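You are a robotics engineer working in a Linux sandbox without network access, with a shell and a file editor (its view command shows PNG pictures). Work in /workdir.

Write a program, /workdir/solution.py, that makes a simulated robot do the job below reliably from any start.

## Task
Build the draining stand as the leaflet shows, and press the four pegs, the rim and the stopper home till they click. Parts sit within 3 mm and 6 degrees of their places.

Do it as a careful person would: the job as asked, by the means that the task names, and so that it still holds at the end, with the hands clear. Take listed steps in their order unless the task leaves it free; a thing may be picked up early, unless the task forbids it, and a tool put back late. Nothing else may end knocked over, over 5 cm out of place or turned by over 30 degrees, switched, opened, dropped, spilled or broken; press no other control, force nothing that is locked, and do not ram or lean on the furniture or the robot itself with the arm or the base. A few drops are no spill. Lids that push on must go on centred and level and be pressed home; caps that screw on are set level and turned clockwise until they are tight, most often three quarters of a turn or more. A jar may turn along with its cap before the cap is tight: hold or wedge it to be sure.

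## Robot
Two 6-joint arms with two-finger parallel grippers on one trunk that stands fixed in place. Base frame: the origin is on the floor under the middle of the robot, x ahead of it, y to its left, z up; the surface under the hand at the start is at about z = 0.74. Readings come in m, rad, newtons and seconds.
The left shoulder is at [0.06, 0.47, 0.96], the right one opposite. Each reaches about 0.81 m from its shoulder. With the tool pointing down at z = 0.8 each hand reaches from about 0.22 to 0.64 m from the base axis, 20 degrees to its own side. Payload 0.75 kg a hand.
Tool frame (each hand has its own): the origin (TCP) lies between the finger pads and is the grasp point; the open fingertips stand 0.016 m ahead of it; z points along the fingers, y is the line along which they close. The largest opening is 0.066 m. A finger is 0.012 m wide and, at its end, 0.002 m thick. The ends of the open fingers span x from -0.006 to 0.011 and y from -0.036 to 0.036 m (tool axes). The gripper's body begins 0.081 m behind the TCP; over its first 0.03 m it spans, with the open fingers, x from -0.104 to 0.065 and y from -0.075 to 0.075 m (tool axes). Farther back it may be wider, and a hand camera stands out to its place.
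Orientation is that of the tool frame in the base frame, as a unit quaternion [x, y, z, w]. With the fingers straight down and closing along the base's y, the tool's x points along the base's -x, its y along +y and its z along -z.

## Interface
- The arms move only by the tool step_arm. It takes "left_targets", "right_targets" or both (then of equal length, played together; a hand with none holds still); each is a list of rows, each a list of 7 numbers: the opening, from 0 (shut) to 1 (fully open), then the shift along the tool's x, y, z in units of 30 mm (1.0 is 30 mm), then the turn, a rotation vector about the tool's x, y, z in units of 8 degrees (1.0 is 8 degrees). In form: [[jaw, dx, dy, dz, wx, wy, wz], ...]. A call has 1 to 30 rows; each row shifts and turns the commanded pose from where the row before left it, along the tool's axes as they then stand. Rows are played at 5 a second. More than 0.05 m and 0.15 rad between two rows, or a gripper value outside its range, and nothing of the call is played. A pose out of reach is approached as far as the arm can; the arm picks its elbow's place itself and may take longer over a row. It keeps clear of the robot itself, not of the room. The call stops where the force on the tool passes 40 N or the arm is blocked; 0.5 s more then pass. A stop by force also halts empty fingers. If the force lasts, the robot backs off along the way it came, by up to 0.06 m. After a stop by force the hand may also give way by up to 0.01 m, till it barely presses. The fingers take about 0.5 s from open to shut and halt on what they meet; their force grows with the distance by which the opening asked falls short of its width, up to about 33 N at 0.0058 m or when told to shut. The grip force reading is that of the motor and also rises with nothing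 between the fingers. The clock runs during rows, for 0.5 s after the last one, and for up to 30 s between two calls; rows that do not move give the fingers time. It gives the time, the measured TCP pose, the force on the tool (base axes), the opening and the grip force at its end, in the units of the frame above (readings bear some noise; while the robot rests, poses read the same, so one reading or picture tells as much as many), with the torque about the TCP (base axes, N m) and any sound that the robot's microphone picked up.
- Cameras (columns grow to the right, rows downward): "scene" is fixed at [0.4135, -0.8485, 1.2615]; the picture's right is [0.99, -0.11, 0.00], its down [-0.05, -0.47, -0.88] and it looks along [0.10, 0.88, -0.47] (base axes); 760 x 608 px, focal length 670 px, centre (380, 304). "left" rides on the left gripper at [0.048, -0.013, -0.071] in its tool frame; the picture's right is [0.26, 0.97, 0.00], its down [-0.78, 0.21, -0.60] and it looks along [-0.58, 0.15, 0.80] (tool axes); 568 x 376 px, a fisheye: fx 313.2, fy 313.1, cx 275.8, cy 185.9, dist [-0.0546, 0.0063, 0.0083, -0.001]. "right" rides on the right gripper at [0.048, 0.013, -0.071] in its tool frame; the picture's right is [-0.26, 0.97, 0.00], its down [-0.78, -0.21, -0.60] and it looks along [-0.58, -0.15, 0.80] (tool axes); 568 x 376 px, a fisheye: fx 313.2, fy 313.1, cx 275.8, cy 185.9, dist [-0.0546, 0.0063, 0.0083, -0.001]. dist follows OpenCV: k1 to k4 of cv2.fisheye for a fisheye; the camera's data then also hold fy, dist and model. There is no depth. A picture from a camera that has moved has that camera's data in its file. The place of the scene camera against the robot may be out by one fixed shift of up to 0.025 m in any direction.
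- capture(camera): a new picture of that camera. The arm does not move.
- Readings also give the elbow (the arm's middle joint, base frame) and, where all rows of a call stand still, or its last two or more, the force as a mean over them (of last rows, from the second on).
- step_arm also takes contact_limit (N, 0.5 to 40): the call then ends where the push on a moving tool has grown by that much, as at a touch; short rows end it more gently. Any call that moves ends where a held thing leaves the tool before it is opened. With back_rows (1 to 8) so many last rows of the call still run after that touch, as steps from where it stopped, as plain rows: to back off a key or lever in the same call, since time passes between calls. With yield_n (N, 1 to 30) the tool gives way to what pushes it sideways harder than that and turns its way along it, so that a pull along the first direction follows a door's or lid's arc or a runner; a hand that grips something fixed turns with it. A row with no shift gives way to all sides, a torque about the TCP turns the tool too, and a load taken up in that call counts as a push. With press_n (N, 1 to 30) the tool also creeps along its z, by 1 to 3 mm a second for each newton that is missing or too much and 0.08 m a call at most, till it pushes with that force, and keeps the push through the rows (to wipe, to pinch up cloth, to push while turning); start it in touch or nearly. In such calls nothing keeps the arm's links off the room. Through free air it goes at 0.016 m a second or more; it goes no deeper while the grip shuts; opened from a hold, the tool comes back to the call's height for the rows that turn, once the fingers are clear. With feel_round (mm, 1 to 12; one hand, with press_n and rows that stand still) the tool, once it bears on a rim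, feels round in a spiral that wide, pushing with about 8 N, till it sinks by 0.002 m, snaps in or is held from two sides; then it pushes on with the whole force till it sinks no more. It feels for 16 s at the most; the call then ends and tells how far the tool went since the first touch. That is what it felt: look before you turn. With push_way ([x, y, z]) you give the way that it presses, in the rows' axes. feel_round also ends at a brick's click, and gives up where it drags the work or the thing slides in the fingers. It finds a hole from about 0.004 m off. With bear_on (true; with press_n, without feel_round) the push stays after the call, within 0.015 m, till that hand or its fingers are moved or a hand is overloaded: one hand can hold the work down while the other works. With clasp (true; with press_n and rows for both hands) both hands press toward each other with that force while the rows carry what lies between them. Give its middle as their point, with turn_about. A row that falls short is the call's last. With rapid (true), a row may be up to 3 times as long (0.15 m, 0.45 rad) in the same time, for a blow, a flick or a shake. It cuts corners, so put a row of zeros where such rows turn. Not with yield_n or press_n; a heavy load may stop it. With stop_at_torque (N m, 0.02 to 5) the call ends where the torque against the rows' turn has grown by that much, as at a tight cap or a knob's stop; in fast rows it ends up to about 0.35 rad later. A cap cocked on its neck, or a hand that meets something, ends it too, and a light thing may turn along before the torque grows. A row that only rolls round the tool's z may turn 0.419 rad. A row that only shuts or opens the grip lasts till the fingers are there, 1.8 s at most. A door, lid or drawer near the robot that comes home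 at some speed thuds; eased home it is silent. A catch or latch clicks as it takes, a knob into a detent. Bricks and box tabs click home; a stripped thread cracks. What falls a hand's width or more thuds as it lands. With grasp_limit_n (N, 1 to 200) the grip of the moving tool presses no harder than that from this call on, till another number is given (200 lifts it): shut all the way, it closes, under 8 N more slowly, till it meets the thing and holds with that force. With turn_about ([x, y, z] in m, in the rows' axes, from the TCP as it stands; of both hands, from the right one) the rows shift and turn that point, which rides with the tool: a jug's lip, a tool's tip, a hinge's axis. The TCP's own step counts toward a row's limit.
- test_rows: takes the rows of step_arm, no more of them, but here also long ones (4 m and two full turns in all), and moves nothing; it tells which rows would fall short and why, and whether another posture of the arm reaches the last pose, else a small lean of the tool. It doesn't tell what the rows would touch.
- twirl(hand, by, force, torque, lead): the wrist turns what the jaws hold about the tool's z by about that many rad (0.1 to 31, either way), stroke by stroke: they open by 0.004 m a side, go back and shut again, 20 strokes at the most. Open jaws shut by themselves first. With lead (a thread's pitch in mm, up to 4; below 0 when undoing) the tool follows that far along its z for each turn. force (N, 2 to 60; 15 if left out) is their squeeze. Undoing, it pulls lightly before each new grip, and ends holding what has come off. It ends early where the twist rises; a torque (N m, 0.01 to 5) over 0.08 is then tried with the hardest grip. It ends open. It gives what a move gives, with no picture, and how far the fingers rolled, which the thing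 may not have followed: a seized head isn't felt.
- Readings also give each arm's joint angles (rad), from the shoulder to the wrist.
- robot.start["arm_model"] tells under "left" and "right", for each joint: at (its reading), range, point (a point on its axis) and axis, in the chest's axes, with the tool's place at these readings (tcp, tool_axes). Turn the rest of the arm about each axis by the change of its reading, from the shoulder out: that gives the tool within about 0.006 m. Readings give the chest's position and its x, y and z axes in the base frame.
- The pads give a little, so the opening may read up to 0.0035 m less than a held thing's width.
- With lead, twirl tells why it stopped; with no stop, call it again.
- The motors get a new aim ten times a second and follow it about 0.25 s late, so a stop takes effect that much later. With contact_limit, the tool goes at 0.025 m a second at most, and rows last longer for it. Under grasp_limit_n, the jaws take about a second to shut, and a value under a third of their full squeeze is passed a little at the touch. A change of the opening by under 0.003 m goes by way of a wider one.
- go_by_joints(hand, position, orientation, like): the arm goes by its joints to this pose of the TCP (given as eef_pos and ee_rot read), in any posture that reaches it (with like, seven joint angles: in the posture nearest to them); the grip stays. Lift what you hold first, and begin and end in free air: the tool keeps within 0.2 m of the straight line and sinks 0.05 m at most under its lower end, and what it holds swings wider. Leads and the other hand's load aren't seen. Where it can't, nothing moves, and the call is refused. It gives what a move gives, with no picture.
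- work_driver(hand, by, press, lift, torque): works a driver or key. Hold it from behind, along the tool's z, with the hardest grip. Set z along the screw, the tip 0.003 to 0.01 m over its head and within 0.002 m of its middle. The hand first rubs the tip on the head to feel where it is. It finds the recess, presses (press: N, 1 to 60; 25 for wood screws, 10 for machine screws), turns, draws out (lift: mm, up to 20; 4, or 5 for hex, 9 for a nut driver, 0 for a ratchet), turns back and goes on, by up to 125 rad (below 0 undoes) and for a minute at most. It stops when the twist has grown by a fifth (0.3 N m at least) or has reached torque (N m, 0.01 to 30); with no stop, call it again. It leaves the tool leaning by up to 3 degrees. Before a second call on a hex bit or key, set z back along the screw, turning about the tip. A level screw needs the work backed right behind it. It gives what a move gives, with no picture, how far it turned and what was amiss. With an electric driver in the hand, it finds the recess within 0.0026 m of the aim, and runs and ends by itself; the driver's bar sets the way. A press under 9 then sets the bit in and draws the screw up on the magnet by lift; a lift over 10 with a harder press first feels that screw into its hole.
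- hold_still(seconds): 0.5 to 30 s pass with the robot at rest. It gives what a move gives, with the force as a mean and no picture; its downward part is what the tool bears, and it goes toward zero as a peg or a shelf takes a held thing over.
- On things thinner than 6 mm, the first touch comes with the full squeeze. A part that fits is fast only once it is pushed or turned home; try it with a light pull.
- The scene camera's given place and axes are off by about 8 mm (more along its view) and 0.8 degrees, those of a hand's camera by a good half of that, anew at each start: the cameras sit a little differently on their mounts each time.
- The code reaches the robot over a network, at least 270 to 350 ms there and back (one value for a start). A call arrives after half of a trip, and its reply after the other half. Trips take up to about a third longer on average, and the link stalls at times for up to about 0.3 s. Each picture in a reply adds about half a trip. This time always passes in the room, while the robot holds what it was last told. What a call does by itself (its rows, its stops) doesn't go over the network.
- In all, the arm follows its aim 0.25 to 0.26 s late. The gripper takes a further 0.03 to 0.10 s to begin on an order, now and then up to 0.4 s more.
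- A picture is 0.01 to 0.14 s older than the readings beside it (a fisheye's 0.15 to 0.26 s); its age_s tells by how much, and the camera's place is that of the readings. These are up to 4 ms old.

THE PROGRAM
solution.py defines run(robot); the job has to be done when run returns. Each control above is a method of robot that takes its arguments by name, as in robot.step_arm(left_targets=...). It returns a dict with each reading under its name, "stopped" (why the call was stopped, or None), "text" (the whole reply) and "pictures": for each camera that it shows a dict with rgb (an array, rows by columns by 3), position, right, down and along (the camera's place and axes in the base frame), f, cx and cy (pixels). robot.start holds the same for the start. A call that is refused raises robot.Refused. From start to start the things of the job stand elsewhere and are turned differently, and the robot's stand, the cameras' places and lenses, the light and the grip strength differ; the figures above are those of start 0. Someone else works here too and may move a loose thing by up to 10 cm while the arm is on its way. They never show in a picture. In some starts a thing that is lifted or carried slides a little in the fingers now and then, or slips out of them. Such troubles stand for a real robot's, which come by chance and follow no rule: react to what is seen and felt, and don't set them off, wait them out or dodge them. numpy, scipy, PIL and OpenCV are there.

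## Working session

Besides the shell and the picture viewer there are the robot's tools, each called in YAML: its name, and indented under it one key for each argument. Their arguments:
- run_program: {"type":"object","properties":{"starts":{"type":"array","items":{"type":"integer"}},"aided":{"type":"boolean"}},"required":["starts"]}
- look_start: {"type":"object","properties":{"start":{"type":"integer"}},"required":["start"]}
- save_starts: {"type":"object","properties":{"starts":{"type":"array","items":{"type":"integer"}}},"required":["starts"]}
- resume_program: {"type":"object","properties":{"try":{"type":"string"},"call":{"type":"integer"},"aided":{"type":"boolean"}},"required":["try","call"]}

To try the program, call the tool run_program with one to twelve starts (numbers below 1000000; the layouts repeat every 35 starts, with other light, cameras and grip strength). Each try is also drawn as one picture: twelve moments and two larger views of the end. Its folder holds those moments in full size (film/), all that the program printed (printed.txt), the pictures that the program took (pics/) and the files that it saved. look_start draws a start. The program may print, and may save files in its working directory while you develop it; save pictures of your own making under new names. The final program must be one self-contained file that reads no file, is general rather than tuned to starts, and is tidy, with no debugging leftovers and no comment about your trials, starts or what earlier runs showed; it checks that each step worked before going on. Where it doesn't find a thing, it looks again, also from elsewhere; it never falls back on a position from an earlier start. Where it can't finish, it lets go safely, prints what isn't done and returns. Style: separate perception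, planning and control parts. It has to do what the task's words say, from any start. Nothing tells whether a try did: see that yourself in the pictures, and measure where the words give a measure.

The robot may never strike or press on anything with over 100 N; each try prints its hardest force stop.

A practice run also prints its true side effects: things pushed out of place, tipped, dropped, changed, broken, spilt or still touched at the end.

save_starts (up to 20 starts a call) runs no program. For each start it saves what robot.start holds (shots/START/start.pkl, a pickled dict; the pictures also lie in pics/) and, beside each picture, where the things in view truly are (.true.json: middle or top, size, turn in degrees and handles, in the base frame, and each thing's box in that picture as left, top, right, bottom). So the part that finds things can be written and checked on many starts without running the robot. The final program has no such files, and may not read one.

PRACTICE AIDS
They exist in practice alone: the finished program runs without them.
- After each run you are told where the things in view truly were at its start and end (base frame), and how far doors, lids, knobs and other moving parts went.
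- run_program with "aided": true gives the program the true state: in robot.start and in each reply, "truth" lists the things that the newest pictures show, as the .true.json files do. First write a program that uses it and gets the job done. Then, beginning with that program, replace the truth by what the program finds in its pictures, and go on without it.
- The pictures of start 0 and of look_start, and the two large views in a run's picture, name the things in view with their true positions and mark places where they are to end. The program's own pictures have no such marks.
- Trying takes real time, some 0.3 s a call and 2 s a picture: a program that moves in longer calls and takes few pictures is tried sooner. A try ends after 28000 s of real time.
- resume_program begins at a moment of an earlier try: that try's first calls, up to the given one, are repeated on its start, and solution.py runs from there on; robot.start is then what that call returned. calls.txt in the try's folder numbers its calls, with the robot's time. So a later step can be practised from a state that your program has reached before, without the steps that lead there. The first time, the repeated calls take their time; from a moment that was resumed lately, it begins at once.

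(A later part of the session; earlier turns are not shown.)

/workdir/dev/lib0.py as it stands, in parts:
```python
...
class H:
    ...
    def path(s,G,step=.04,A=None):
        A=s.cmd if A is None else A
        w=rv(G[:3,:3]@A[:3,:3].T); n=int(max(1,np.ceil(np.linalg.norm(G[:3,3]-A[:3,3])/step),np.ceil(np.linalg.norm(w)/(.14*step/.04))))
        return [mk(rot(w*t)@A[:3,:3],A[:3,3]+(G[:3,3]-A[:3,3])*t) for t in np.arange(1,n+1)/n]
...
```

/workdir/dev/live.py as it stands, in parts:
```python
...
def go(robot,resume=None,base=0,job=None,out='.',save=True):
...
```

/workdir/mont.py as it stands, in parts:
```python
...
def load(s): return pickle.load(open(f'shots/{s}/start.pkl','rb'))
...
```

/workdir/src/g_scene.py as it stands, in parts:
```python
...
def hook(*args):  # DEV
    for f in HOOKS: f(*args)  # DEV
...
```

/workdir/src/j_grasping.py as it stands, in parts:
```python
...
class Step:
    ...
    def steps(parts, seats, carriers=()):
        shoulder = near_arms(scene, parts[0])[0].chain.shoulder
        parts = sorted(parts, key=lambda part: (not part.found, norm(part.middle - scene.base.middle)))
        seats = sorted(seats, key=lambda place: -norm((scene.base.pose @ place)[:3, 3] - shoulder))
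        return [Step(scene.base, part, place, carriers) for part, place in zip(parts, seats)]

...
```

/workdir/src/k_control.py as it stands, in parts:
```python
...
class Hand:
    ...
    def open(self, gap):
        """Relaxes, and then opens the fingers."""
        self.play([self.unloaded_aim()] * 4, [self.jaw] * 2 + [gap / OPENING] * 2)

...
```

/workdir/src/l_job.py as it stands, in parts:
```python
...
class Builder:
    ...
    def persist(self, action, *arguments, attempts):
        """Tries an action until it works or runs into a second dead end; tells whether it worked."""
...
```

View /tmp/s1.png

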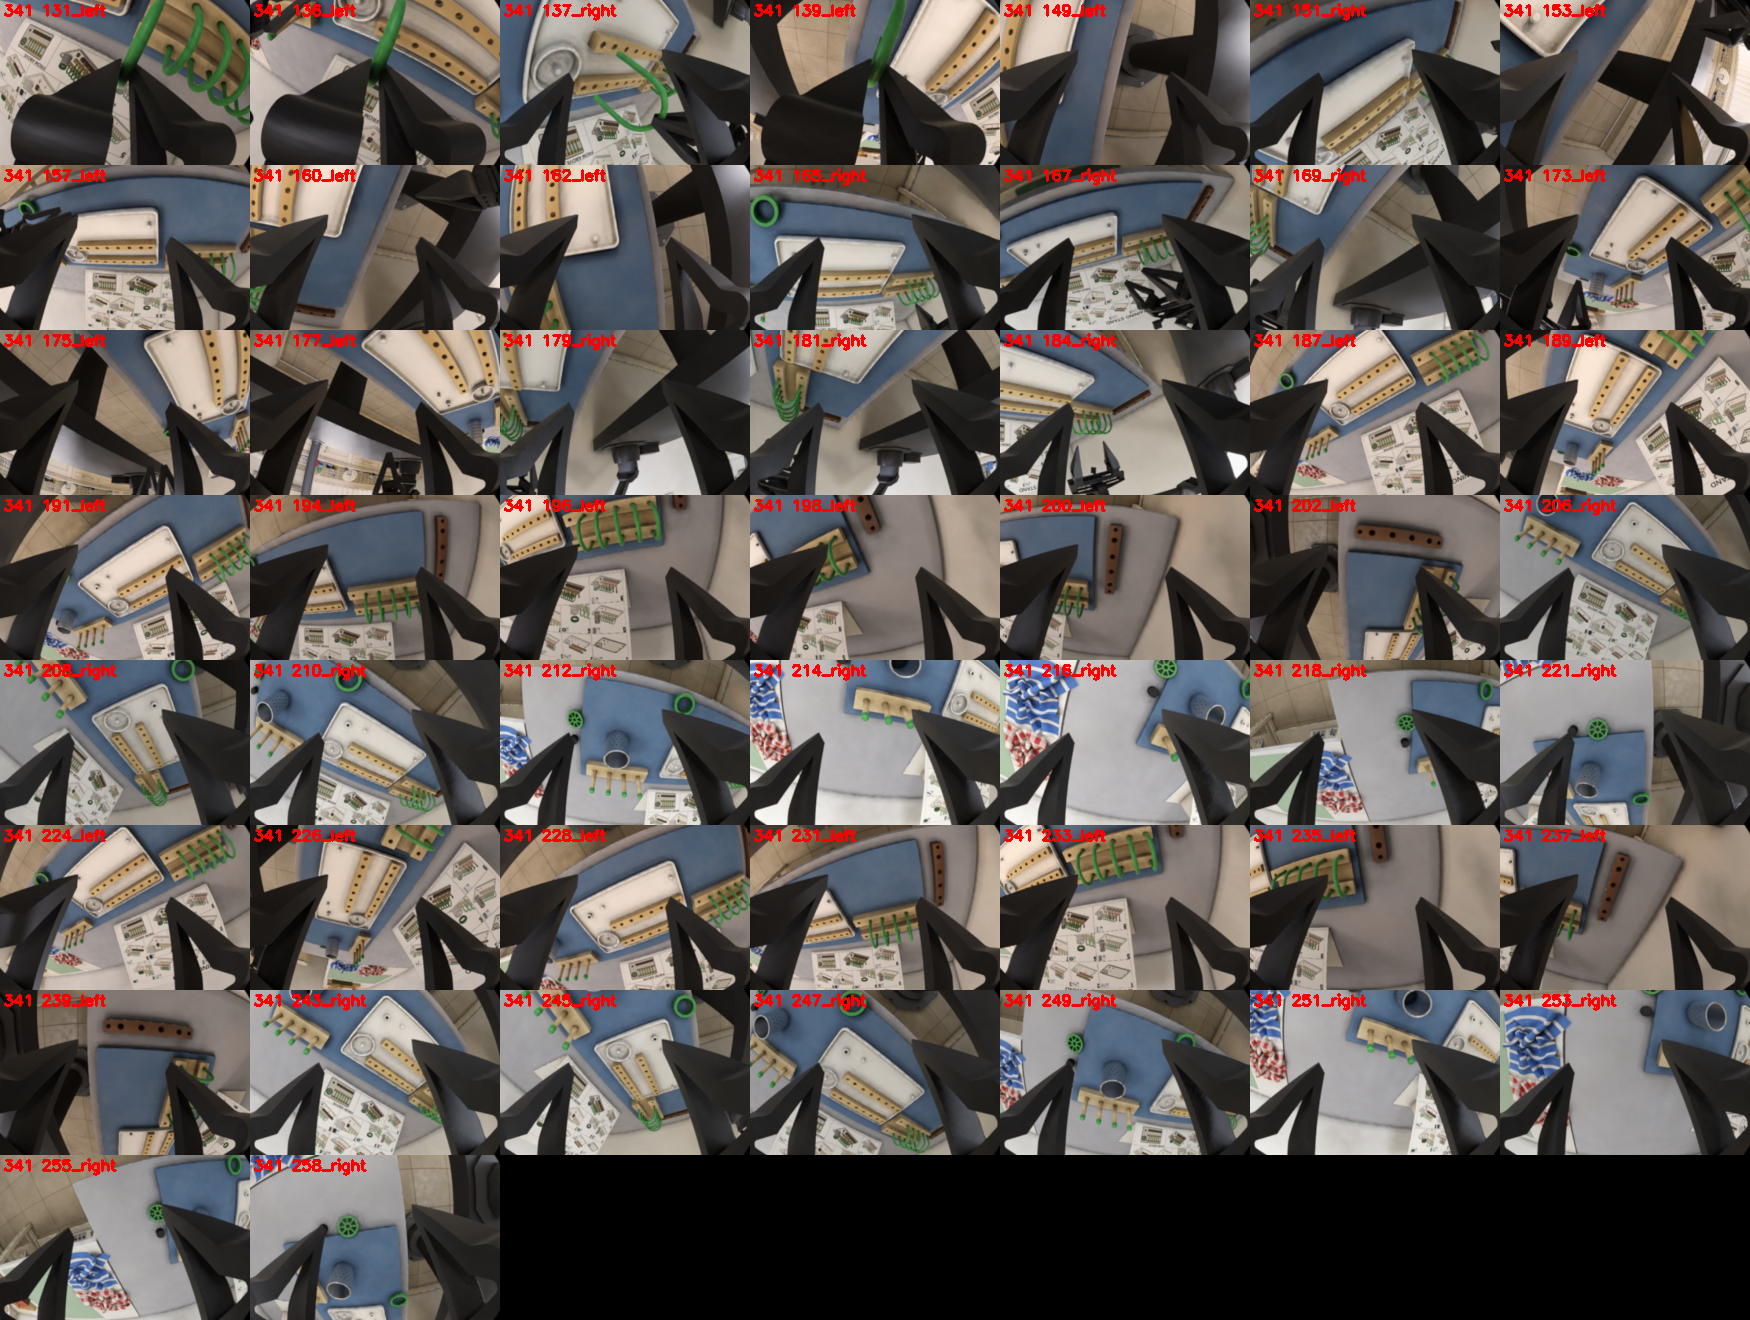

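```bash
cd /workdir && cat src/j_grasping.py | sed -n 1,350p
```

```text
from i_planning import *  # DEV
# ======================================================================================
# Planning, part 3: how to grip a thing so that it can be both picked up and put in its place.
# ======================================================================================

DOWNWARD = turn(EY * np.pi)
HOVER = 45 * MM
LEANS = np.r_[np.arange(-170, 181, 10), -45, 45, -135, 135] * DEG


@dataclass
class Grasp:
    """A pose of the tool in a thing's frame, and the opening with which the fingers come to it."""
    arm: Arm
    hold: Hold
    tool: np.ndarray
    gap: float
    cost: float = 0.0

    @property
    def width(self):
        return self.hold.width * MM


def spins(kind):
    """The turns about its axis after which a part fits as well as before."""
    count = 24 if kind.round else kind.folds
    return pose(rotation=about_z(np.arange(count) * 2 * np.pi / count))


def gripping(hold, leans, half_turns=0):
    """The poses of the tool, in a thing's frame, that take a hold at some leans."""
    point = pose(np.array(hold.point) * MM, hold.axes @ hold.skew @ about_z(half_turns * np.pi) @ about_y(leans) @ DOWNWARD)
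    return point @ pose((-PINCH[0], 0, hold.depth * MM - FINGER_END))


def openings(hold):
    return [min((hold.width + spare) * MM, OPENING) for spare in (17, 9)]


def awkwardness(arm, tools, rise):
    """The cost of the postures at poses of the tool and straight above them; infinite where out of reach."""
    low, high = arm.solve(tools), arm.solve(shifted(tools, rise * EZ))
    fine = within_limits(arm, low) & within_limits(arm, high) & (tools[..., 2, 2] < -0.15) & (np.abs(tools[..., 2, 1]) < 0.85) \
        & (np.abs(high - low).max(axis=-1) < 0.7)
    lean = np.arccos(np.clip(-tools[..., 2, 2], -1, 1))
    return np.where(fine, strain(arm, np.nan_to_num(low)) + 0.3 * strain(arm, np.nan_to_num(high)) + 0.8 * lean ** 2, np.inf)


def misgivings(scene, tools):
    """The cost of gripping again about where and how a grip has failed."""
    return sum(1.5 * (np.linalg.norm(tools[..., :3, 3] - failed[:3, 3], axis=-1) < 12 * MM)
               * (np.minimum(np.abs(tools[..., :3, 1] @ failed[:3, 1]), tools[..., :3, 2] @ failed[:3, 2]) > np.cos(25 * DEG))
               for failed in scene.failed_grips)


def ways_out(tools):
    """The ways on which open fingers can leave a thing: straight up, or back along themselves."""
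    return np.broadcast_to(EZ, tools[..., :3, 2].shape), -tools[..., :3, 2]


def gaps_along(room, tools, ways, shares):
    """The clearances at some shares of the way from each of some poses of the tool to where it hovers."""
    postures = room.arm.solve(shifted(tools[:, None], HOVER * ways[:, None] * np.array(shares)[:, None])).reshape(-1, 6)
    return np.where(np.isnan(postures).any(axis=1), -FAR, room.clearance(np.nan_to_num(postures))).reshape(len(tools), -1)


def way_out(room):
    """The way on which an empty hand leaves where it is: up, unless it would catch on something there."""
    tools = room.arm.tool()[None]
    up, back = (gaps_along(room, tools, ways, np.linspace(0.1, 1, 10)).min() for ways in ways_out(tools))
    return ways_out(tools)[int(up < min(back, 2 * MM) - 1.5 * MM)][0]


def tightness(room, tools, ways, least):
    """The cost of having little room at poses of the tool and on some ways from them; infinite with less than the least."""
    gaps = gaps_along(room, tools, ways, (0, 0.3, 1))
    fine = gaps.min(axis=1) > least
    if fine.any():
        fine[fine] = gaps_along(room, tools[fine], ways[fine], (0.15, 0.47, 0.65, 0.82)).min(axis=1) > least
    return np.where(fine, 0.5 * ramp(-gaps[:, 0], -4 * MM, 0) + 0.5 * ramp(-gaps[:, 1], -5 * MM, 0), np.inf)


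def cheapest(room, tools, costs, least, leaving):
    """The index and the whole cost of the best among poses of the tool, for coming down to them or for leaving them."""
    best = (None, np.inf)
    order = np.argsort(costs)[:np.isfinite(costs).sum()]
    for batch in np.array_split(order, len(order) // 4 + 1):
        if not len(batch) or costs[batch[0]] > best[1] - 0.3:
            break
        up, back = ways_out(tools[batch])
        total = costs[batch] + tightness(room, tools[batch], up, least)
        if leaving and np.isinf(total).all():
            total = costs[batch] + tightness(room, tools[batch], back, least) + 0.3
        if total.min() < best[1]:
            best = (batch[np.argmin(total)], total.min())
    return best


def shuts_freely(scene, arm, thing, tools, hold):
    """At which poses of the tool the fingertips meet nothing but a thing as they shut on a hold of it."""
    room, gaps = Room(scene, arm, ignore=(thing,), alone=True), np.linspace(hold.width * MM, openings(hold)[0], 4)
    room.points = np.vstack([points[points[:, 2] > 5 * MM] for points, _ in (gripper_points(arm, gap) for gap in gaps[:-1])])
    room.radii = np.zeros(len(room.points))
    return room.around(tools).min(axis=1) > -1.5 * MM


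def release_gap(width):
    return min(width + 8 * MM, OPENING)


def choose_grasp(scene, arm, thing, places, source, holds, beat, margin):
    """The best grasp of a thing, at its pose or at source, with which it can be put at one of some places; None if there is none."""
    kind, source, families = thing.kind, thing.pose if source is None else source, []
    holds = holds or kind.holds + kind.fallen_holds * bool(source[2, 2] < 0.95)
    for hold, half_turns in itertools.product(holds, range(2 if kind is BASE else 1)):
        tools = spins(kind) @ gripping(hold, LEANS, half_turns)[:, None]
        picks = source @ tools
        pick_costs = awkwardness(arm, picks, HOVER) + misgivings(scene, picks)
        able = hold.cost + pick_costs.min(axis=1) < beat
        if able.any():
            puts = (places[:, None] @ tools[able, None]).reshape(able.sum(), -1, 4, 4) if len(places) else picks[able]
            put_costs = awkwardness(arm, puts, HOVER + kind.entry * MM) if len(places) else np.zeros(puts.shape[:2])
            families += [(hold.cost + costs[0].min() + costs[1].min(), hold, *poses, costs) for poses, costs in
                         zip(zip(picks[able], puts), zip(pick_costs[able], put_costs))]
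    best, rooms = None, {}

    def room(gap, putting):
        if (gap, putting) not in rooms:
            rooms[gap, putting] = Room(scene, arm, gap, scene.stand() if putting and kind is BASE else (thing,), alone=True)
            rooms[gap, putting].obstacles += [(thing.shape, place) for place in (places if putting else [source])]
        return rooms[gap, putting]

    for least, hold, picks, puts, costs in sorted(families, key=lambda family: family[0]):
        if least >= (best.cost - 0.4 if best else beat):
            break
        reached = np.flatnonzero(np.isfinite(costs[0]))
        costs[0][reached[~shuts_freely(scene, arm, thing, picks[reached], hold)]] = np.inf
        put_cost = cheapest(room(release_gap(hold.width * MM), True), puts, costs[1], margin, True)[1] if len(places) else 0
        for narrow, gap in enumerate(openings(hold) if np.isfinite(put_cost) else ()):
            k, pick_cost = cheapest(room(gap, False), picks, costs[0], margin, False)
            cost = hold.cost + pick_cost + put_cost + 0.3 * narrow
            if cost < (best.cost if best else beat):
                best = Grasp(arm, hold, inverse(source) @ picks[k], gap, cost)
    return best


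def choose_placing(scene, thing, place):
    """Of a place for a held thing and its like turns, the one that its arm can best put it at; None if there is none."""
    arm, kind = thing.holder, thing.kind
    options = place @ spins(kind)
    tools = options @ inverse(thing.unknown.value)
    costs = awkwardness(arm, tools, 35 * MM) + 0.05 * np.nan_to_num(np.abs(arm.solve(tools) - arm.joints).max(axis=1))
    room = Room(scene, arm, release_gap(arm.gap), load=False, alone=True)
    if (thing.shape.distance(carry(inverse(thing.unknown.value), room.points)) - room.radii).min() > -1.5 * MM:
        room.obstacles.append((thing.shape, place))
    k, _ = cheapest(room, tools, costs, -1.5 * MM, True)
    return None if k is None else options[k]


def choose_landing(scene, thing, places):
    """The first of some places on the table at which a held thing can be let go, and how far above it; (None, 0) if there is none."""
    for place, drop in ((place, drop * MM) for place in places for drop in (0, 4, 8, 13)):
        chosen = choose_placing(scene, thing, shifted(place, drop * EZ))
        if chosen is not None:
            return shifted(chosen, -drop * EZ), drop
    return None, 0


def best_grasp(scene, thing, places, source=None, holds=None, beat=np.inf, margin=0.8 * MM):
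    """The best grasp of a thing with either of the free arms."""
    best, at = None, (thing.pose if source is None else source)[:3, 3]
    for arm in sorted(scene.free_arms(), key=lambda each: norm(each.chain.shoulder - at)):
        best = choose_grasp(scene, arm, thing, places, source, holds, best.cost - 0.3 if best else beat, margin) or best
    return best


def any_grasp(scene, thing):
    """A grasp that gets a thing out of a tight spot, if need be askew and with the fingers brushing what lies beside it."""
    kind, holds = thing.kind, thing.kind.holds + thing.kind.fallen_holds
    holds += tuple(replace(hold, cost=hold.cost + abs(angle) / 20, skew=about(angle * DEG)) for hold in holds
                   for about in [about_x] * (kind is not HOOP) + [about_z] * (not kind.round) for angle in (-18, 18, -32, 32))
    return best_grasp(scene, thing, (), holds=holds) or best_grasp(scene, thing, (), holds=holds, margin=-2 * MM)


# ======================================================================================
# Planning, part 4: where the base should stand for a step, and where things can be put aside.
# ======================================================================================


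ELBOW_ROOM = Shape([], [Tube(0, 110, -50, 100)])        # kept free round a thing that is to be picked up


def gap_between(shape, place, bodies):
    """The distance of a thing from the nearest of some others."""
    points, gaps = carry(place, shape.skin[::2]), [1.0]
    for other, other_place in bodies:
        if norm(carry(other_place, other.middle) - carry(place, shape.middle)) < other.size + shape.size + 0.06:
            gaps.append(other.distance(carry(inverse(other_place), points)).min())
    return min(gaps)


def lanes(scene, shift):
    """The room that the base sweeps on its way, ahead or back and then sideways, as obstacles."""
    block = carry(scene.base.pose, corners(*BASE.shape.high[:2] / MM, 0, 100) * MM)
    stops = [block, block + shift * EX, block + shift]
    return [(Shape([], [Hull(np.vstack(leg))]), np.eye(4)) for leg in zip(stops, stops[1:])]


def in_the_way(scene, shift):
    """The things that the base would run into."""
    swept, standing = lanes(scene, shift), lanes(scene, 0 * shift)
    return [thing for thing in scene.known(scene.mat, *scene.stand()) if not (thing.holder or thing.rests_on)
            and (gap := gap_between(thing.shape, thing.pose, swept)) < 5 * MM
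            and gap < gap_between(thing.shape, thing.pose, standing) - 1 * MM]


def haul_grasp(scene, shift):
    """The best grasp of a wall of the base that lies across its way; pulling is better than pushing."""
    place = scene.base.pose
    facing = [unit(place[:3, :3] @ np.multiply(hold.point, (1, 1, 0))) @ unit(shift) for hold in WALL_HOLDS]
    holds = [replace(hold, cost=0.5 * (1 - way)) for hold, way in zip(WALL_HOLDS, facing) if abs(way) > 0.7]
    return best_grasp(scene, scene.base, shifted(place, shift)[None], holds=holds)


def legs_of(shift):
    return [leg for leg in (shift * EX, shift * EY) if norm(leg)]


def can_haul(scene, shift):
    done = np.zeros(3)
    with scene.without(in_the_way(scene, shift)):
        for leg in legs_of(shift):
            with scene.base_shifted(done):
                if haul_grasp(scene, leg) is None:
                    return False
            done = done + leg
    return True


def leeway(scene):
    """How far the base can be slid back and ahead on the mat."""
    return MAT.shape.high[0] - BASE.shape.high[1] - 6 * MM + (inverse(scene.mat.pose) @ scene.base.pose)[0, 3] * np.array([1, -1])


def shift_away_from(scene, thing):
    """The least shift of the base after which a hand can get at a thing that lies beside it; zero if there is none."""
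    shifts = [way * axis for axis, room in zip((-EX, EX, EY, -EY), (*leeway(scene), np.inf, np.inf))
              for way in {min(room, 0.04), min(room, 0.1)} if way > 0.02]
    inside = np.all(np.abs(carry(inverse(scene.base.pose), thing.middle)[:2]) < BASE.shape.high[:2])
    for shift in () if inside else sorted(shifts, key=norm):
        if not {thing, *scene.holders} & set(in_the_way(scene, shift)) and can_haul(scene, shift):
            with scene.base_shifted(shift):
                if best_grasp(scene, thing, (), beat=4):
                    return shift
    return np.zeros(3)


def seat_effort(scene, arm, step, earlier, shifts):
    """How awkward a step is at best after each of some shifts of the base, with only the stand and some earlier steps' parts in the way."""
    kind, efforts = step.part.kind, [np.full(len(shifts), 6.0)]
    turned = step.release_place @ spins(kind)[::2 if kind.round else 1, None]
    for hold in kind.holds:
        room = Room(scene, arm, release_gap(hold.width * MM), load=False, alone=True)
        room.obstacles = [(thing.shape, thing.pose) for thing in scene.stand()] + [(other.part.shape, other.place) for other in earlier]
        tools = (turned @ gripping(hold, LEANS[np.abs(LEANS) < 1.1])).reshape(-1, 4, 4)
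        tools = shifted(tools[room.around(tools).min(axis=1) > 0], shifts[:, None])
        efforts.append(hold.cost + awkwardness(arm, tools, HOVER + kind.entry * MM).min(axis=1, initial=np.inf))
    return np.min(efforts, axis=0)


def choose_shift(scene, steps):
    """By how much the base is best slid for some steps; it is to stay on the mat."""
    slack = leeway(scene)[0]
    backs = [0.0] + [way for way in (0.5 * slack, slack) if way > 0.025] if slack > -0.015 else [slack]
    sideways = [0.0] + [side * way for way in (0.03, 0.045, 0.07, 0.1, 0.13) for side in (1, -1)]
    shifts = np.array([(-x, y, 0) for x in backs for y in sideways])
    efforts = np.array([np.min([seat_effort(scene, arm, step, steps[:number], shifts) for arm in near_arms(scene, step.part)], axis=0)
                        for number, step in enumerate(steps)]) ** 2
    costs = efforts.max(axis=0) + 0.5 * efforts.mean(axis=0) + 0.8 * np.count_nonzero(shifts, axis=1)
    costs += [sum(np.inf if thing in scene.holders else 0.5 for thing in in_the_way(scene, shift)) for shift in shifts]
    return next((shifts[k] for k in np.argsort(costs) if np.isfinite(costs[k]) and can_haul(scene, shifts[k])), np.zeros(3))


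def free_spots(scene, thing, rotations, keep_out, users):
    """Poses in which a thing would rest flat and clear of all else; first those that are handy for some arms that may use it."""
    shape, mat = thing.shape, scene.mat.pose
    bodies = scene.bodies(thing, scene.mat) + scene.surroundings + lanes(scene, np.zeros(3))
    bringers, options = near_arms(scene, thing), []
    for x, y in itertools.product(np.arange(-0.14, 0.25, 0.025), np.arange(-0.5, 0.53, 0.025)):
        at = carry(mat, (x, y, 0))
        stretch = [max(min(norm((at - arm.chain.shoulder)[:2]) for arm in arms) - 0.48, 0) for arms in (bringers, users)]
        options.append((np.dot((3, 2), stretch) + 0.6 * norm(at - thing.middle) + 0.6 * norm(at - scene.base.middle), at))
    for _, at in sorted(options, key=lambda option: option[0]):
        if min(other.distance(carry(inverse(place), at[None] + 10 * MM * EZ))[0] for other, place in bodies) < 30 * MM:
            continue
        for rotation in rotations:
            place = resting(shape, rotation, at[0], at[1], scene.level(at))
            outline = carry(place, corners(*(shape.high - shape.middle)[:2] / MM + 6, 0, shape.high[2] / MM) * MM)
            around = (outline[:, None] + corners(20, 20, 0, 0) * MM * (scene.level(at) < MAT_TOP)).reshape(-1, 3)
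            on_table = carry(inverse(mat), outline)[:, 0].min() > -MAT.shape.high[0] - 5 * MM
            if on_table and np.ptp(scene.level(around)) == 0 and gap_between(shape, place, bodies) > 24 * MM \
                    and gap_between(shape, place, keep_out) > 15 * MM:
                yield place


def staging_ways(thing):
    """The ways up in which a thing may be let go, none less upright than it is, each with the way up in which it then rests."""
    kind, upright = thing.kind, thing.pose[2, 2]
    ways = [(rest, rest) for number, rest in enumerate(kind.rests) if number == 0 or rest[2, 2] > upright - 0.3]
    return ways + [(about_x(kind.topples), UPRIGHT)] * bool(kind.topples and upright < 0.5)


def plan_staging(scene, thing, seat, keep_out=(), straight_on=False):
    """The cost, a grasp and a free spot for putting a thing aside; going straight on to its seat, it costs both moves."""
    kind, users = thing.kind, arms_near(scene, seat[:3, 3], 0.06)
    best, least = (np.inf, None, None), best_grasp(scene, thing, ())
    for number, (way, rest) in enumerate(staging_ways(thing) if least else ()):
        yaws = [0] if kind.round and abs(way[2, 2]) > 0.9 else np.arange(0, 180 if way[2, 2] > 0.9 else 360, 30) * DEG
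        spots = free_spots(scene, thing, about_z(np.array(yaws)) @ way, keep_out, users)
        for tried, place in enumerate(itertools.islice(spots, 0, 750, 5)):
            if best[0] < least.cost + 0.3 or (best[1] and tried >= 30):
                break
            level, reach = scene.level(place[:3, 3]), min(norm(place[:3, 3] - arm.chain.shoulder) for arm in users)
            cost = 0.2 * number + 0.4 * (level < MAT_TOP) + 3 * max(reach - 0.6, 0)
            first = best_grasp(scene, thing, place[None], beat=best[0] - cost - 0.2)
            if first and straight_on:
                landed = resting(kind.shape, place[:3, :3] @ way.T @ rest, *carry(place, kind.shape.middle)[:2], level)
                second = best_grasp(scene, thing, seat[None], landed, beat=best[0] - cost - first.cost)
                cost += second.cost if second else np.inf
            if first and cost + first.cost < best[0]:
                best = (cost + first.cost, first, place)
    return best


def entangled(scene, thing):
    """Whether a loose thing lies on the base or against something else."""
    return not thing.rests_on and gap_between(thing.shape, thing.pose, scene.bodies(thing, scene.mat) + lanes(scene, np.zeros(3))) < 4 * MM


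def crowding(scene, thing):
    """The fewest of its nearest neighbours without which a thing could be picked up."""
    loose = [other for other in scene.known(thing, scene.mat, *scene.holders, *scene.stand()) if not other.holder]
    nearest = sorted(loose, key=lambda other: norm(other.middle - thing.middle))[:4]
    for group in (group for count in range(5) for group in itertools.combinations(nearest, count)):
        with scene.without(group):
            if best_grasp(scene, thing, (), beat=3):
                return group
    return ()
```

```bash
cd /workdir && python - <<'E'
import cv2,numpy as np,json
ims=[]
for n in ('125_left','131_left','136_left','137_right','139_left','149_left'):
    im=cv2.imread(f'runs/029_start341/pics/{n}.png'); cv2.putText(im,n,(5,22),0,0.7,(0,0,255),2); ims.append(im)
    c=json.load(open(f'runs/029_start341/pics/{n}.json')); print(n,c['position'],c['along'])
cv2.imwrite('/tmp/s2.png',np.vstack([np.hstack(ims[:3]),np.hstack(ims[3:])]))
E
sed -n 105,135p runs/029_start341/calls.txt | tr '\n' ';'; cat dev/live.py | head -90
```

```text
125_left [0.4833, 0.2153, 0.9521] [0.8003, -0.0357, -0.5986]
131_left [0.4843, 0.2177, 0.9419] [0.7967, -0.0276, -0.6037]
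136_left [0.4551, 0.0006, 0.9493] [0.768, -0.0494, -0.6385]
137_right [0.445, -0.1633, 0.8891] [0.3366, 0.8247, -0.4545]
139_left [0.3229, 0.161, 0.9368] [0.1428, -0.816, -0.5602]
149_left [0.368, 0.0978, 0.9767] [-0.3555, 0.0527, -0.9332]
105 267.4 s step_arm;106 269.7 s step_arm;107 270.0 s capture;108 275.9 s step_arm;109 279.6 s step_arm;110 285.0 s step_arm;111 285.3 s capture;112 285.8 s capture;113 294.6 s step_arm;114 294.9 s capture;115 297.2 s step_arm;116 299.0 s step_arm;117 300.8 s step_arm;118 303.5 s step_arm;119 306.7 s step_arm;120 313.6 s step_arm;121 318.0 s step_arm;122 318.3 s capture;123 321.9 s step_arm;124 322.3 s capture;125 326.0 s step_arm;126 326.4 s capture;127 333.8 s step_arm;128 338.0 s step_arm;129 338.3 s capture;130 345.6 s step_arm;131 346.7 s step_arm;132 347.0 s capture;133 351.2 s step_arm;134 351.6 s capture;135 356.8 s step_arm;"""development wrapper: logs replies, draws overlays, keeps checkpoints; RESUME names a checkpoint file"""
import os; os.environ['OMP_NUM_THREADS']=os.environ['OPENBLAS_NUM_THREADS']='1'
from vis import *
import rec,traceback,io
KINDS={k.name:k for k in (MAT,HOOP_HOLDER,PEG_HOLDER,BASE,RAIL,BAR,HOOP,PEG,GRID,SLEEVE,RIM,STOPPER)}
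class P(pickle.Pickler):
    def persistent_id(s,o):
        if isinstance(o,Kind): return 'k'+o.name
        if isinstance(o,Shape): return next(('s'+k.name for k in KINDS.values() if k.shape is o),None)
        if isinstance(o,(rec.Rec,rec.Replay)): return 'robot'
        if isinstance(o,Blobs): return 'none'
def load_state(fn,robot):
    class U(pickle.Unpickler):
        def persistent_load(s,i): return robot if i=='robot' else None if i=='none' else KINDS[i[1:]] if i[0]=='k' else KINDS[i[1:]].shape
    return U(open(fn,'rb')).load()
def go(robot,resume=None,base=0,job=None,out='.',save=True):
    R=robot if isinstance(robot,rec.Replay) else rec.Rec(robot); say=open(out+'/say.txt','w',buffering=1); os.makedirs(out+'/ov',exist_ok=True); t0=time.time(); c0=time.process_time(); obs=open(out+'/obs.pkl','wb')
    def on(name,*a):
        n=R.n+base
        if name=='say': print(n,a[0],file=say)
        elif name=='observed' and B.stretches:
            S,v=a; fits=v.fits
            if not hasattr(v,'n'): v.n=n-(1 if R.last==[v.arm.name,S.other(v.arm).name] else 0)
            cv2.imwrite(f'{out}/ov/{v.n:04d}{v.arm.name[0]}.jpg',draw(v.picture,fits,1.5,f'{v.n} {v.arm.name}'),[1,85])
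            pickle.dump(dict(n=v.n-base,arm=v.arm.name,cam=v.picture.pose,blocked=np.packbits(v.picture.blocked),things=[(t.kind.name,t.found,t.pose,t.holder and t.holder.name,t.rests_on is S.base,f.agreement if f else None,f.found if f else 0,f.share if f else 0) for t in S.things for f in [fits.get(t)]]),obs); obs.flush()
            last[v.arm.name]=fits
        elif name=='checkpoint':
            print(n,'== checkpoint',a[1].kind.name if a[1] else '',f'real {time.time()-t0:.0f} cpu {time.process_time()-c0:.0f}',file=say)
            if save: P(open(f'{out}/cp{n:04d}.pkl','wb')).dump(a[0])
        elif name=='held':
            b,t,seen=a; f=last[t.holder.name].get(t); print(n,f'   held {f.agreement if f else -1:.2f} gap {t.holder.gap*1e3:.1f}',file=say)
        elif name=='report':
            b,st,tag=a; e=st.errors(); arm=st.part.holder; ag=' '.join(f'{k[0]}{f[st.part].agreement:.2f}' for k,f in last.items() if f.get(st.part)) if tag[:4] in('over','left') else ''
            print(n,f'   {tag}: miss {e[0]*1e3:.2f} h {e[1]*1e3:.1f} tilt {e[2]/DEG:.1f} {ag}',(f'F {np.array(b.hands[arm].reply[arm.name+"_contact_force"])} gap {arm.gap*1e3:.1f}' if arm else ''),file=say)
        elif name=='found': print(n,'   found',a[1].kind.name,round(a[2],2),a[1].middle*1e3,f'T{angle_between(a[1].pose[:3,2],EZ)/DEG:.0f}',file=say)
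        elif name=='tracked': trail.write(f'{n} tracked {a[1].kind.name} {a[2]:.0f} {a[3]:.2f}\n')
        elif name=='trail': trail.write(f'{n} {a[0].arm.name} odd {a[1]:.1f} {a[2]*1e3}\n')
    last={}; trail=open(out+'/trail.txt','w',buffering=1)
    HOOKS[:]=[on]
    B=load_state(resume,R) if resume else Builder(R)
    try: (job or Builder.work)(B)
    except rec.End: pass
    except Exception: print(traceback.format_exc()[-1500:],file=say); print('CRASH',R.n+base,traceback.format_exc()[-200:])
    on('checkpoint',B,None)
    return B
Scene.failed_grips=[]; Scene.searching=False; Thing.toppled=False
def inject(B,p,kinds=None,seed=None,later=0.1):
    """practice only: opens the fingers somewhere on a carry"""
    rnd=np.random.default_rng(seed or int(abs(B.scene.left.joints[0])*1e4)); play,travel=Hand.play,Hand.travel; state={'on':False}; count={}
    def travel2(s,goal,gap=None):
        t=s.scene.held(s.arm)
        if t and norm(s.arm.tool(goal)[:3,3]-s.arm.tool()[:3,3])>0.06 and (kinds is None or t.kind in kinds):
            count[t]=count.get(t,0)+1; state['on']=rnd.random()<(p if count[t]==1 else later if count[t]<4 else 0)
        travel(s,goal,gap)
    def play2(s,aims,jaws):
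        if not state['on']: return play(s,aims,jaws)
        state['on']=False; k=int(rnd.uniform(.05,.85)*(len(aims)-3)); j=min((s.width+.012)/OPENING,1)
        hook('say',f'INJECT drop of {s.scene.held(s.arm).kind.name} at row {k}/{len(aims)}')
        play(s,list(aims[:k+2])+[aims[k+1]]*3,[0]*k+[j]*5); play(s,[s.aim]*2,[0,0])
    Hand.play,Hand.travel=play2,travel2
```

View /tmp/s2.png

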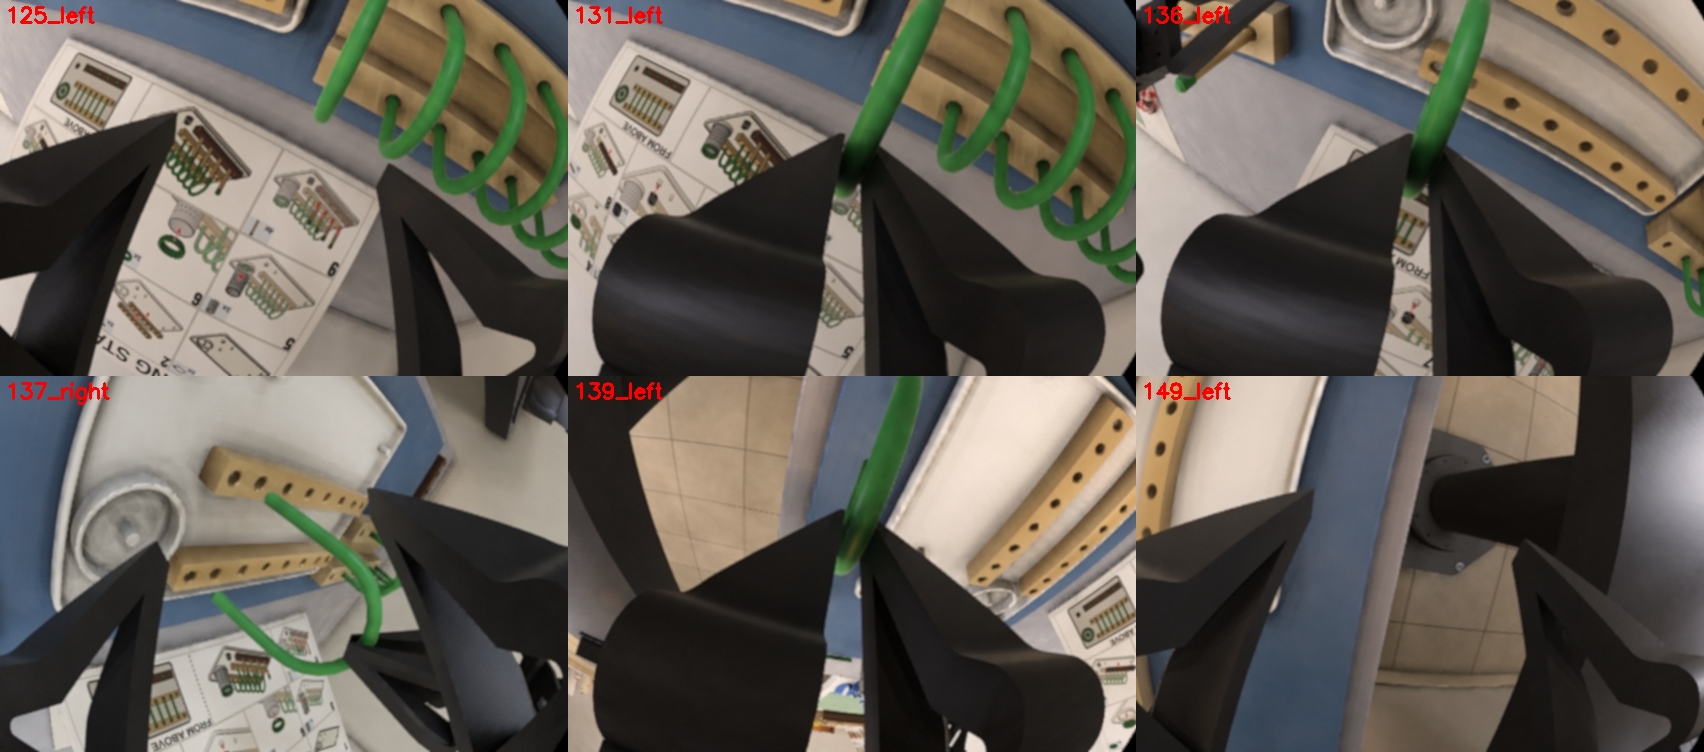

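```bash
cd /workdir && cat dev/jobs.py | head -60; cat dev/cp.py; cat dev/rec.py; sed -n 350,470p src/j_grasping.py
```

```text
from live import *
def drops(B,p=0.6,kinds=None,which=(0,1,2),most=9):
    inject(B,p,kinds)
    if not B.stretches: B.persist(B.take_stock,attempts=2)
    try:
        skip=set()
        for _ in range(26):
            step=next((st for k in which for st in B.stretches[k] if not st.done and st not in skip and all(c.done for c in st.carriers)),None)
            if step is None: break
            hook('checkpoint',B,step.part)
            if not B.persist(B.mount,step,attempts=most):
                hook('checkpoint',B,step.part); hook('say','GIVEN UP'); print('GIVEN UP',step.part.kind.name); skip.add(step)
                B.persist(B.finish,attempts=2)
                B.scene.things=[t for t in B.scene.things if t.found]
    finally: B.persist(B.finish,attempts=2)
def late(B): drops(B,0.8,None,(1,2))
def early(B): drops(B,0.7,[HOOP],(0,))
def mixed(B): (early if int(abs(B.scene.left.joints[0])*1e4)%3==0 else late)(B)
def tell(B,words=('sleeve',)):
    R=B.crew.hands[B.scene.left].robot
    for t in R.capture(camera='scene').get('truth') or []:
        if any(w in t['name'] for w in words): print({k:v for k,v in t.items() if k!='box'})
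def rimtest(B):
    tell(B); B.scene.sleeve.turn_over(); B.scene.sleeve.toppled=True; B.stretches[1].pop(); drops(B,0,[],(1,)); tell(B)
from live import *
def load_cp(run,n=None):
    d=glob.glob(f'/workdir/runs/{run}*')[0]; f=sorted(glob.glob(d+'/cp*.pkl'))[-1] if n is None else f'{d}/cp{n:04d}.pkl'
    return load_state(f,None)
import pickle,cv2,numpy as np,os
class Rec:
    """wraps the robot, logs every reply (pictures as png bytes)"""
    def __init__(s,robot,name='log.pkl'):
        s.r=robot; s.Refused=robot.Refused; s.start=robot.start; s.f=open(name,'wb'); s.n=0; s.last=[]; s.put('start',{},robot.start)
    def put(s,name,kw,rep):
        rep=dict(rep)
        if rep.get('pictures'): rep['pictures']={k:dict(v,rgb=cv2.imencode('.png',np.asarray(v['rgb']),[cv2.IMWRITE_PNG_COMPRESSION,1])[1]) for k,v in rep['pictures'].items()}
        pickle.dump((name,kw,rep),s.f); s.f.flush()
    def __getattr__(s,name):
        if name.startswith('__'): raise AttributeError(name)
        def call(**kw):
            s.n+=1; s.last=s.last[-1:]+[kw.get('camera')]
            try: rep=getattr(s.r,name)(**kw)
            except s.Refused as e: pickle.dump((name,kw,{'refused':str(e)}),s.f); raise
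            s.put(name,kw,rep); return rep
        return call
def read(path):
    f=open(path,'rb'); out=[]
    while True:
        try: out.append(pickle.load(f))
        except EOFError: return out
def unpack(rep):
    rep=dict(rep)
    if rep.get('pictures'): rep['pictures']={k:dict(v,rgb=cv2.imdecode(v['rgb'],1)) for k,v in rep['pictures'].items()}
    return rep
class End(BaseException): pass
class Replay:
    class Refused(Exception): pass
    def __init__(s,path,upto=None):
        s.log=read(path); s.start=unpack(s.log[0][2]); s.n=0; s.last=[]; s.upto=upto or len(s.log)-1
    def __getattr__(s,name):
        if name.startswith('__'): raise AttributeError(name)
        def call(**kw):
            if s.n>=s.upto: raise End()
            s.n+=1; s.last=s.last[-1:]+[kw.get('camera')]; nm,k,rep=s.log[s.n]
            if nm!=name: print('replay diverged at',s.n,nm,name); raise End()
            if 'refused' in rep: raise s.Refused(rep['refused'])
            return unpack(rep)
        return call


# ======================================================================================
# Planning, part 5: the steps of the leaflet.
# ======================================================================================


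def feet_of(kind, place):
    """The points on which a part stands at a pose."""
    return carry(place, np.array(kind.feet) * MM)


@dataclass(eq=False)
class Step:
    """A part and its seat on the base. The parts of the carriers form that seat."""
    base: Thing
    part: Thing
    seat: np.ndarray
    carriers: tuple = ()
    clicked: bool = False
    presses: int = 0            # how often the part has been pushed with all the force that is used

    @property
    def done(self):
        return self.part.rests_on is self.base

    @property
    def place(self):
        """Where the part belongs, given how the carriers have come to sit."""
        drifts = [step.part.middle - carry(step.place, step.part.shape.middle) for step in self.carriers]
        return shifted(self.base.pose @ self.seat, np.mean(drifts or [np.zeros(3)], axis=0).clip(-1.5 * MM, 1.5 * MM) * (1, 1, 0))

    @property
    def release_place(self):
        return shifted(self.place, self.part.kind.drop * MM * EZ)

    def errors(self, place=None):
        """How far the part's feet are beside their places, how far the higher one is above its place, and how much it leans."""
        kind, place = self.part.kind, self.part.pose if place is None else place
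        feet, homes = feet_of(kind, place), feet_of(kind, self.place)
        offsets = min(feet - homes, feet - homes[::-1], key=norm)
        return np.linalg.norm(offsets[:, :2], axis=1).max(), offsets[:, 2].max(), angle_between(place[:3, 2], EZ)

    @property
    def height(self):
        return self.errors()[1]

    @property
    def engaged(self):
        """Whether the part has passed the mouth of its seat."""
        beside, above, lean = self.errors()
        return beside < 5 * MM and above < (self.part.kind.entry - 4) * MM and lean < 8 * DEG

    @property
    def home(self):
        return self.home_at(self.part.pose)

    def home_at(self, place):
        beside, above, lean = self.errors(place)
        return beside < 2.8 * MM and abs(above) < 2.8 * MM and lean < 5 * DEG

    @property
    def fast(self):
        """Whether a part that clicks has done so, or has stood several hard pushes without."""
        return self.clicked or not self.part.kind.clicks or self.presses >= 3

    def tool(self, turned, height):
        """The tool's pose that holds the part some millimetres above its seat, turned as it is in a given pose."""
        kind = self.part.kind
        shift = feet_of(kind, self.place).mean(axis=0) - feet_of(kind, turned).mean(axis=0) + height * MM * EZ
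        return shifted(turned, shift) @ inverse(self.part.unknown.value)

    def nearest_place(self):
        """Of the like poses in which the part is home, the one nearest to its present pose."""
        kind, now = self.part.kind, self.part.pose
        if kind.round:
            return pose(self.place[:3, 3], turn_between(now[:3, 2], EZ) @ now[:3, :3])
        return min(self.place @ spins(kind), key=lambda option: norm(difference(option, now)[3:]))


def shows_home(scene, view, step):
    """Whether a view shows a step's part clearly, and at home."""
    fit = scene.fit(view, step.part, step.part.doubts()[0])
    return convincing(fit) and fit.agreement > 0.65 and step.home_at(fit.pose)


def arms_near(scene, point, margin):
    """The arm that is nearest to a point, and the other one too if it is about as near."""
    reach = {arm: norm(arm.chain.shoulder - point) for arm in scene.arms}
    return [arm for arm in sorted(reach, key=reach.get) if reach[arm] < min(reach.values()) + margin]


def near_arms(scene, thing):
    """The arm that holds a thing, or else those that are near it."""
    return [thing.holder] if thing.holder else arms_near(scene, thing.middle, 0.15)


def gone_astray(scene, step, later):
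    """Whether a step's part has fallen on the side of an arm for which a later seat would be even farther off."""
    shoulder = near_arms(scene, step.part)[0].chain.shoulder
    return step.part.toppled and norm(step.place[:3, 3] - shoulder) < norm(later.place[:3, 3] - shoulder)


def leaflet(scene):
    """The steps in the leaflet's order, in three stretches; for each stretch the base may stand elsewhere."""
    def steps(parts, seats, carriers=()):
        shoulder = near_arms(scene, parts[0])[0].chain.shoulder
        parts = sorted(parts, key=lambda part: (not part.found, norm(part.middle - scene.base.middle)))
        seats = sorted(seats, key=lambda place: -norm((scene.base.pose @ place)[:3, 3] - shoulder))
        return [Step(scene.base, part, place, carriers) for part, place in zip(parts, seats)]

    rails, sleeve, bar = steps(scene.rails, RAIL_SEATS), steps([scene.sleeve], [SLEEVE_SEAT]), steps([scene.bar], [BAR_SEAT])
    return [rails + steps(scene.hoops, HOOP_SEATS, rails),
            steps([scene.grid], [GRID_SEAT]) + sleeve + steps([scene.rim], [RIM_SEAT], sleeve) + steps([scene.stopper], [STOPPER_SEAT]),
            bar + steps(scene.pegs, PEG_SEATS, bar)]
```

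```bash
cd /workdir && cat >> dev/jobs.py <<'E'

def two_hoops(B):
    B.persist(B.take_stock,attempts=3)
    for step in B.steps()[:4]:
        hook('checkpoint',B,step.part)
        if not B.persist(B.mount,step,attempts=2): break
E
cat > solution.py <<'E'
import sys; sys.path[:0]=['/workdir/dev','/workdir/src']
import live
def run(robot):
    live.go(robot, job=__import__('jobs').two_hoops)
E
```

```text
(no output)
```

run_program:
  starts: [341]

```text
start 341: the program ran to its end; ended at 394 s after 170 calls; force stops 0; side effects: dr hoop5 is still touched; picture: runs/030_start341/film.png
truly, at the start (base frame, m): draining base middle [0.525, 0.015, 0.763], turned -90.0 degrees; plate rail middle [0.343, 0.314, 0.761], turned 91.0 degrees; plate rail middle [0.464, 0.288, 0.761], turned 88.0 degrees; peg bar middle [0.37, 0.015, 0.762], turned -90.0 degrees; plate hoop middle [0.55, 0.385, 0.802], turned -90.0 degrees; plate hoop middle [0.55, 0.349, 0.802], turned -90.0 degrees; plate hoop middle [0.55, 0.313, 0.802], turned -90.0 degrees; plate hoop middle [0.55, 0.277, 0.802], turned -90.0 degrees; plate hoop middle [0.55, 0.241, 0.802], turned -90.0 degrees; plate hoop middle [0.55, 0.205, 0.802], turned -90.0 degrees; drain grid middle [0.431, -0.402, 0.751], turned -140.0 degrees; cutlery sleeve middle [0.471, -0.284, 0.794], turned -5.0 degrees; glass peg middle [0.585, -0.197, 0.806], turned -90.0 degrees; glass peg middle [0.585, -0.242, 0.806], turned -90.0 degrees; glass peg middle [0.585, -0.287, 0.806], turned -90.0 degrees; glass peg middle [0.585, -0.332, 0.806], turned -90.0 degrees
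truly, at the end (base frame, m): draining base middle [0.481, 0.021, 0.763], turned -89.0 degrees; plate rail middle [0.553, 0.056, 0.769], turned 91.0 degrees; plate rail middle [0.482, 0.056, 0.769], turned 91.0 degrees; peg bar middle [0.438, 0.464, 0.75], turned 0.0 degrees; plate hoop middle [0.55, 0.385, 0.802], turned -90.0 degrees; plate hoop middle [0.55, 0.349, 0.802], turned -90.0 degrees; plate hoop middle [0.55, 0.313, 0.802], turned -90.0 degrees; plate hoop middle [0.55, 0.277, 0.802], turned -90.0 degrees; plate hoop middle [0.52, 0.011, 0.834], turned -91.0 degrees; plate hoop middle [0.518, -0.014, 0.806], turned -90.0 degrees; drain grid middle [0.431, -0.402, 0.751], turned -140.0 degrees; cutlery sleeve middle [0.471, -0.284, 0.794], turned -5.0 degrees; glass peg middle [0.585, -0.198, 0.806], turned -90.0 degrees; glass peg middle [0.585, -0.243, 0.806], turned -90.0 degrees; glass peg middle [0.585, -0.288, 0.806], turned -90.0 degrees; glass peg middle [0.585, -0.333, 0.806], turned -90.0 degrees
Setback: the hoop does not enter its seat.
Setback: the hoop does not enter its seat.
```

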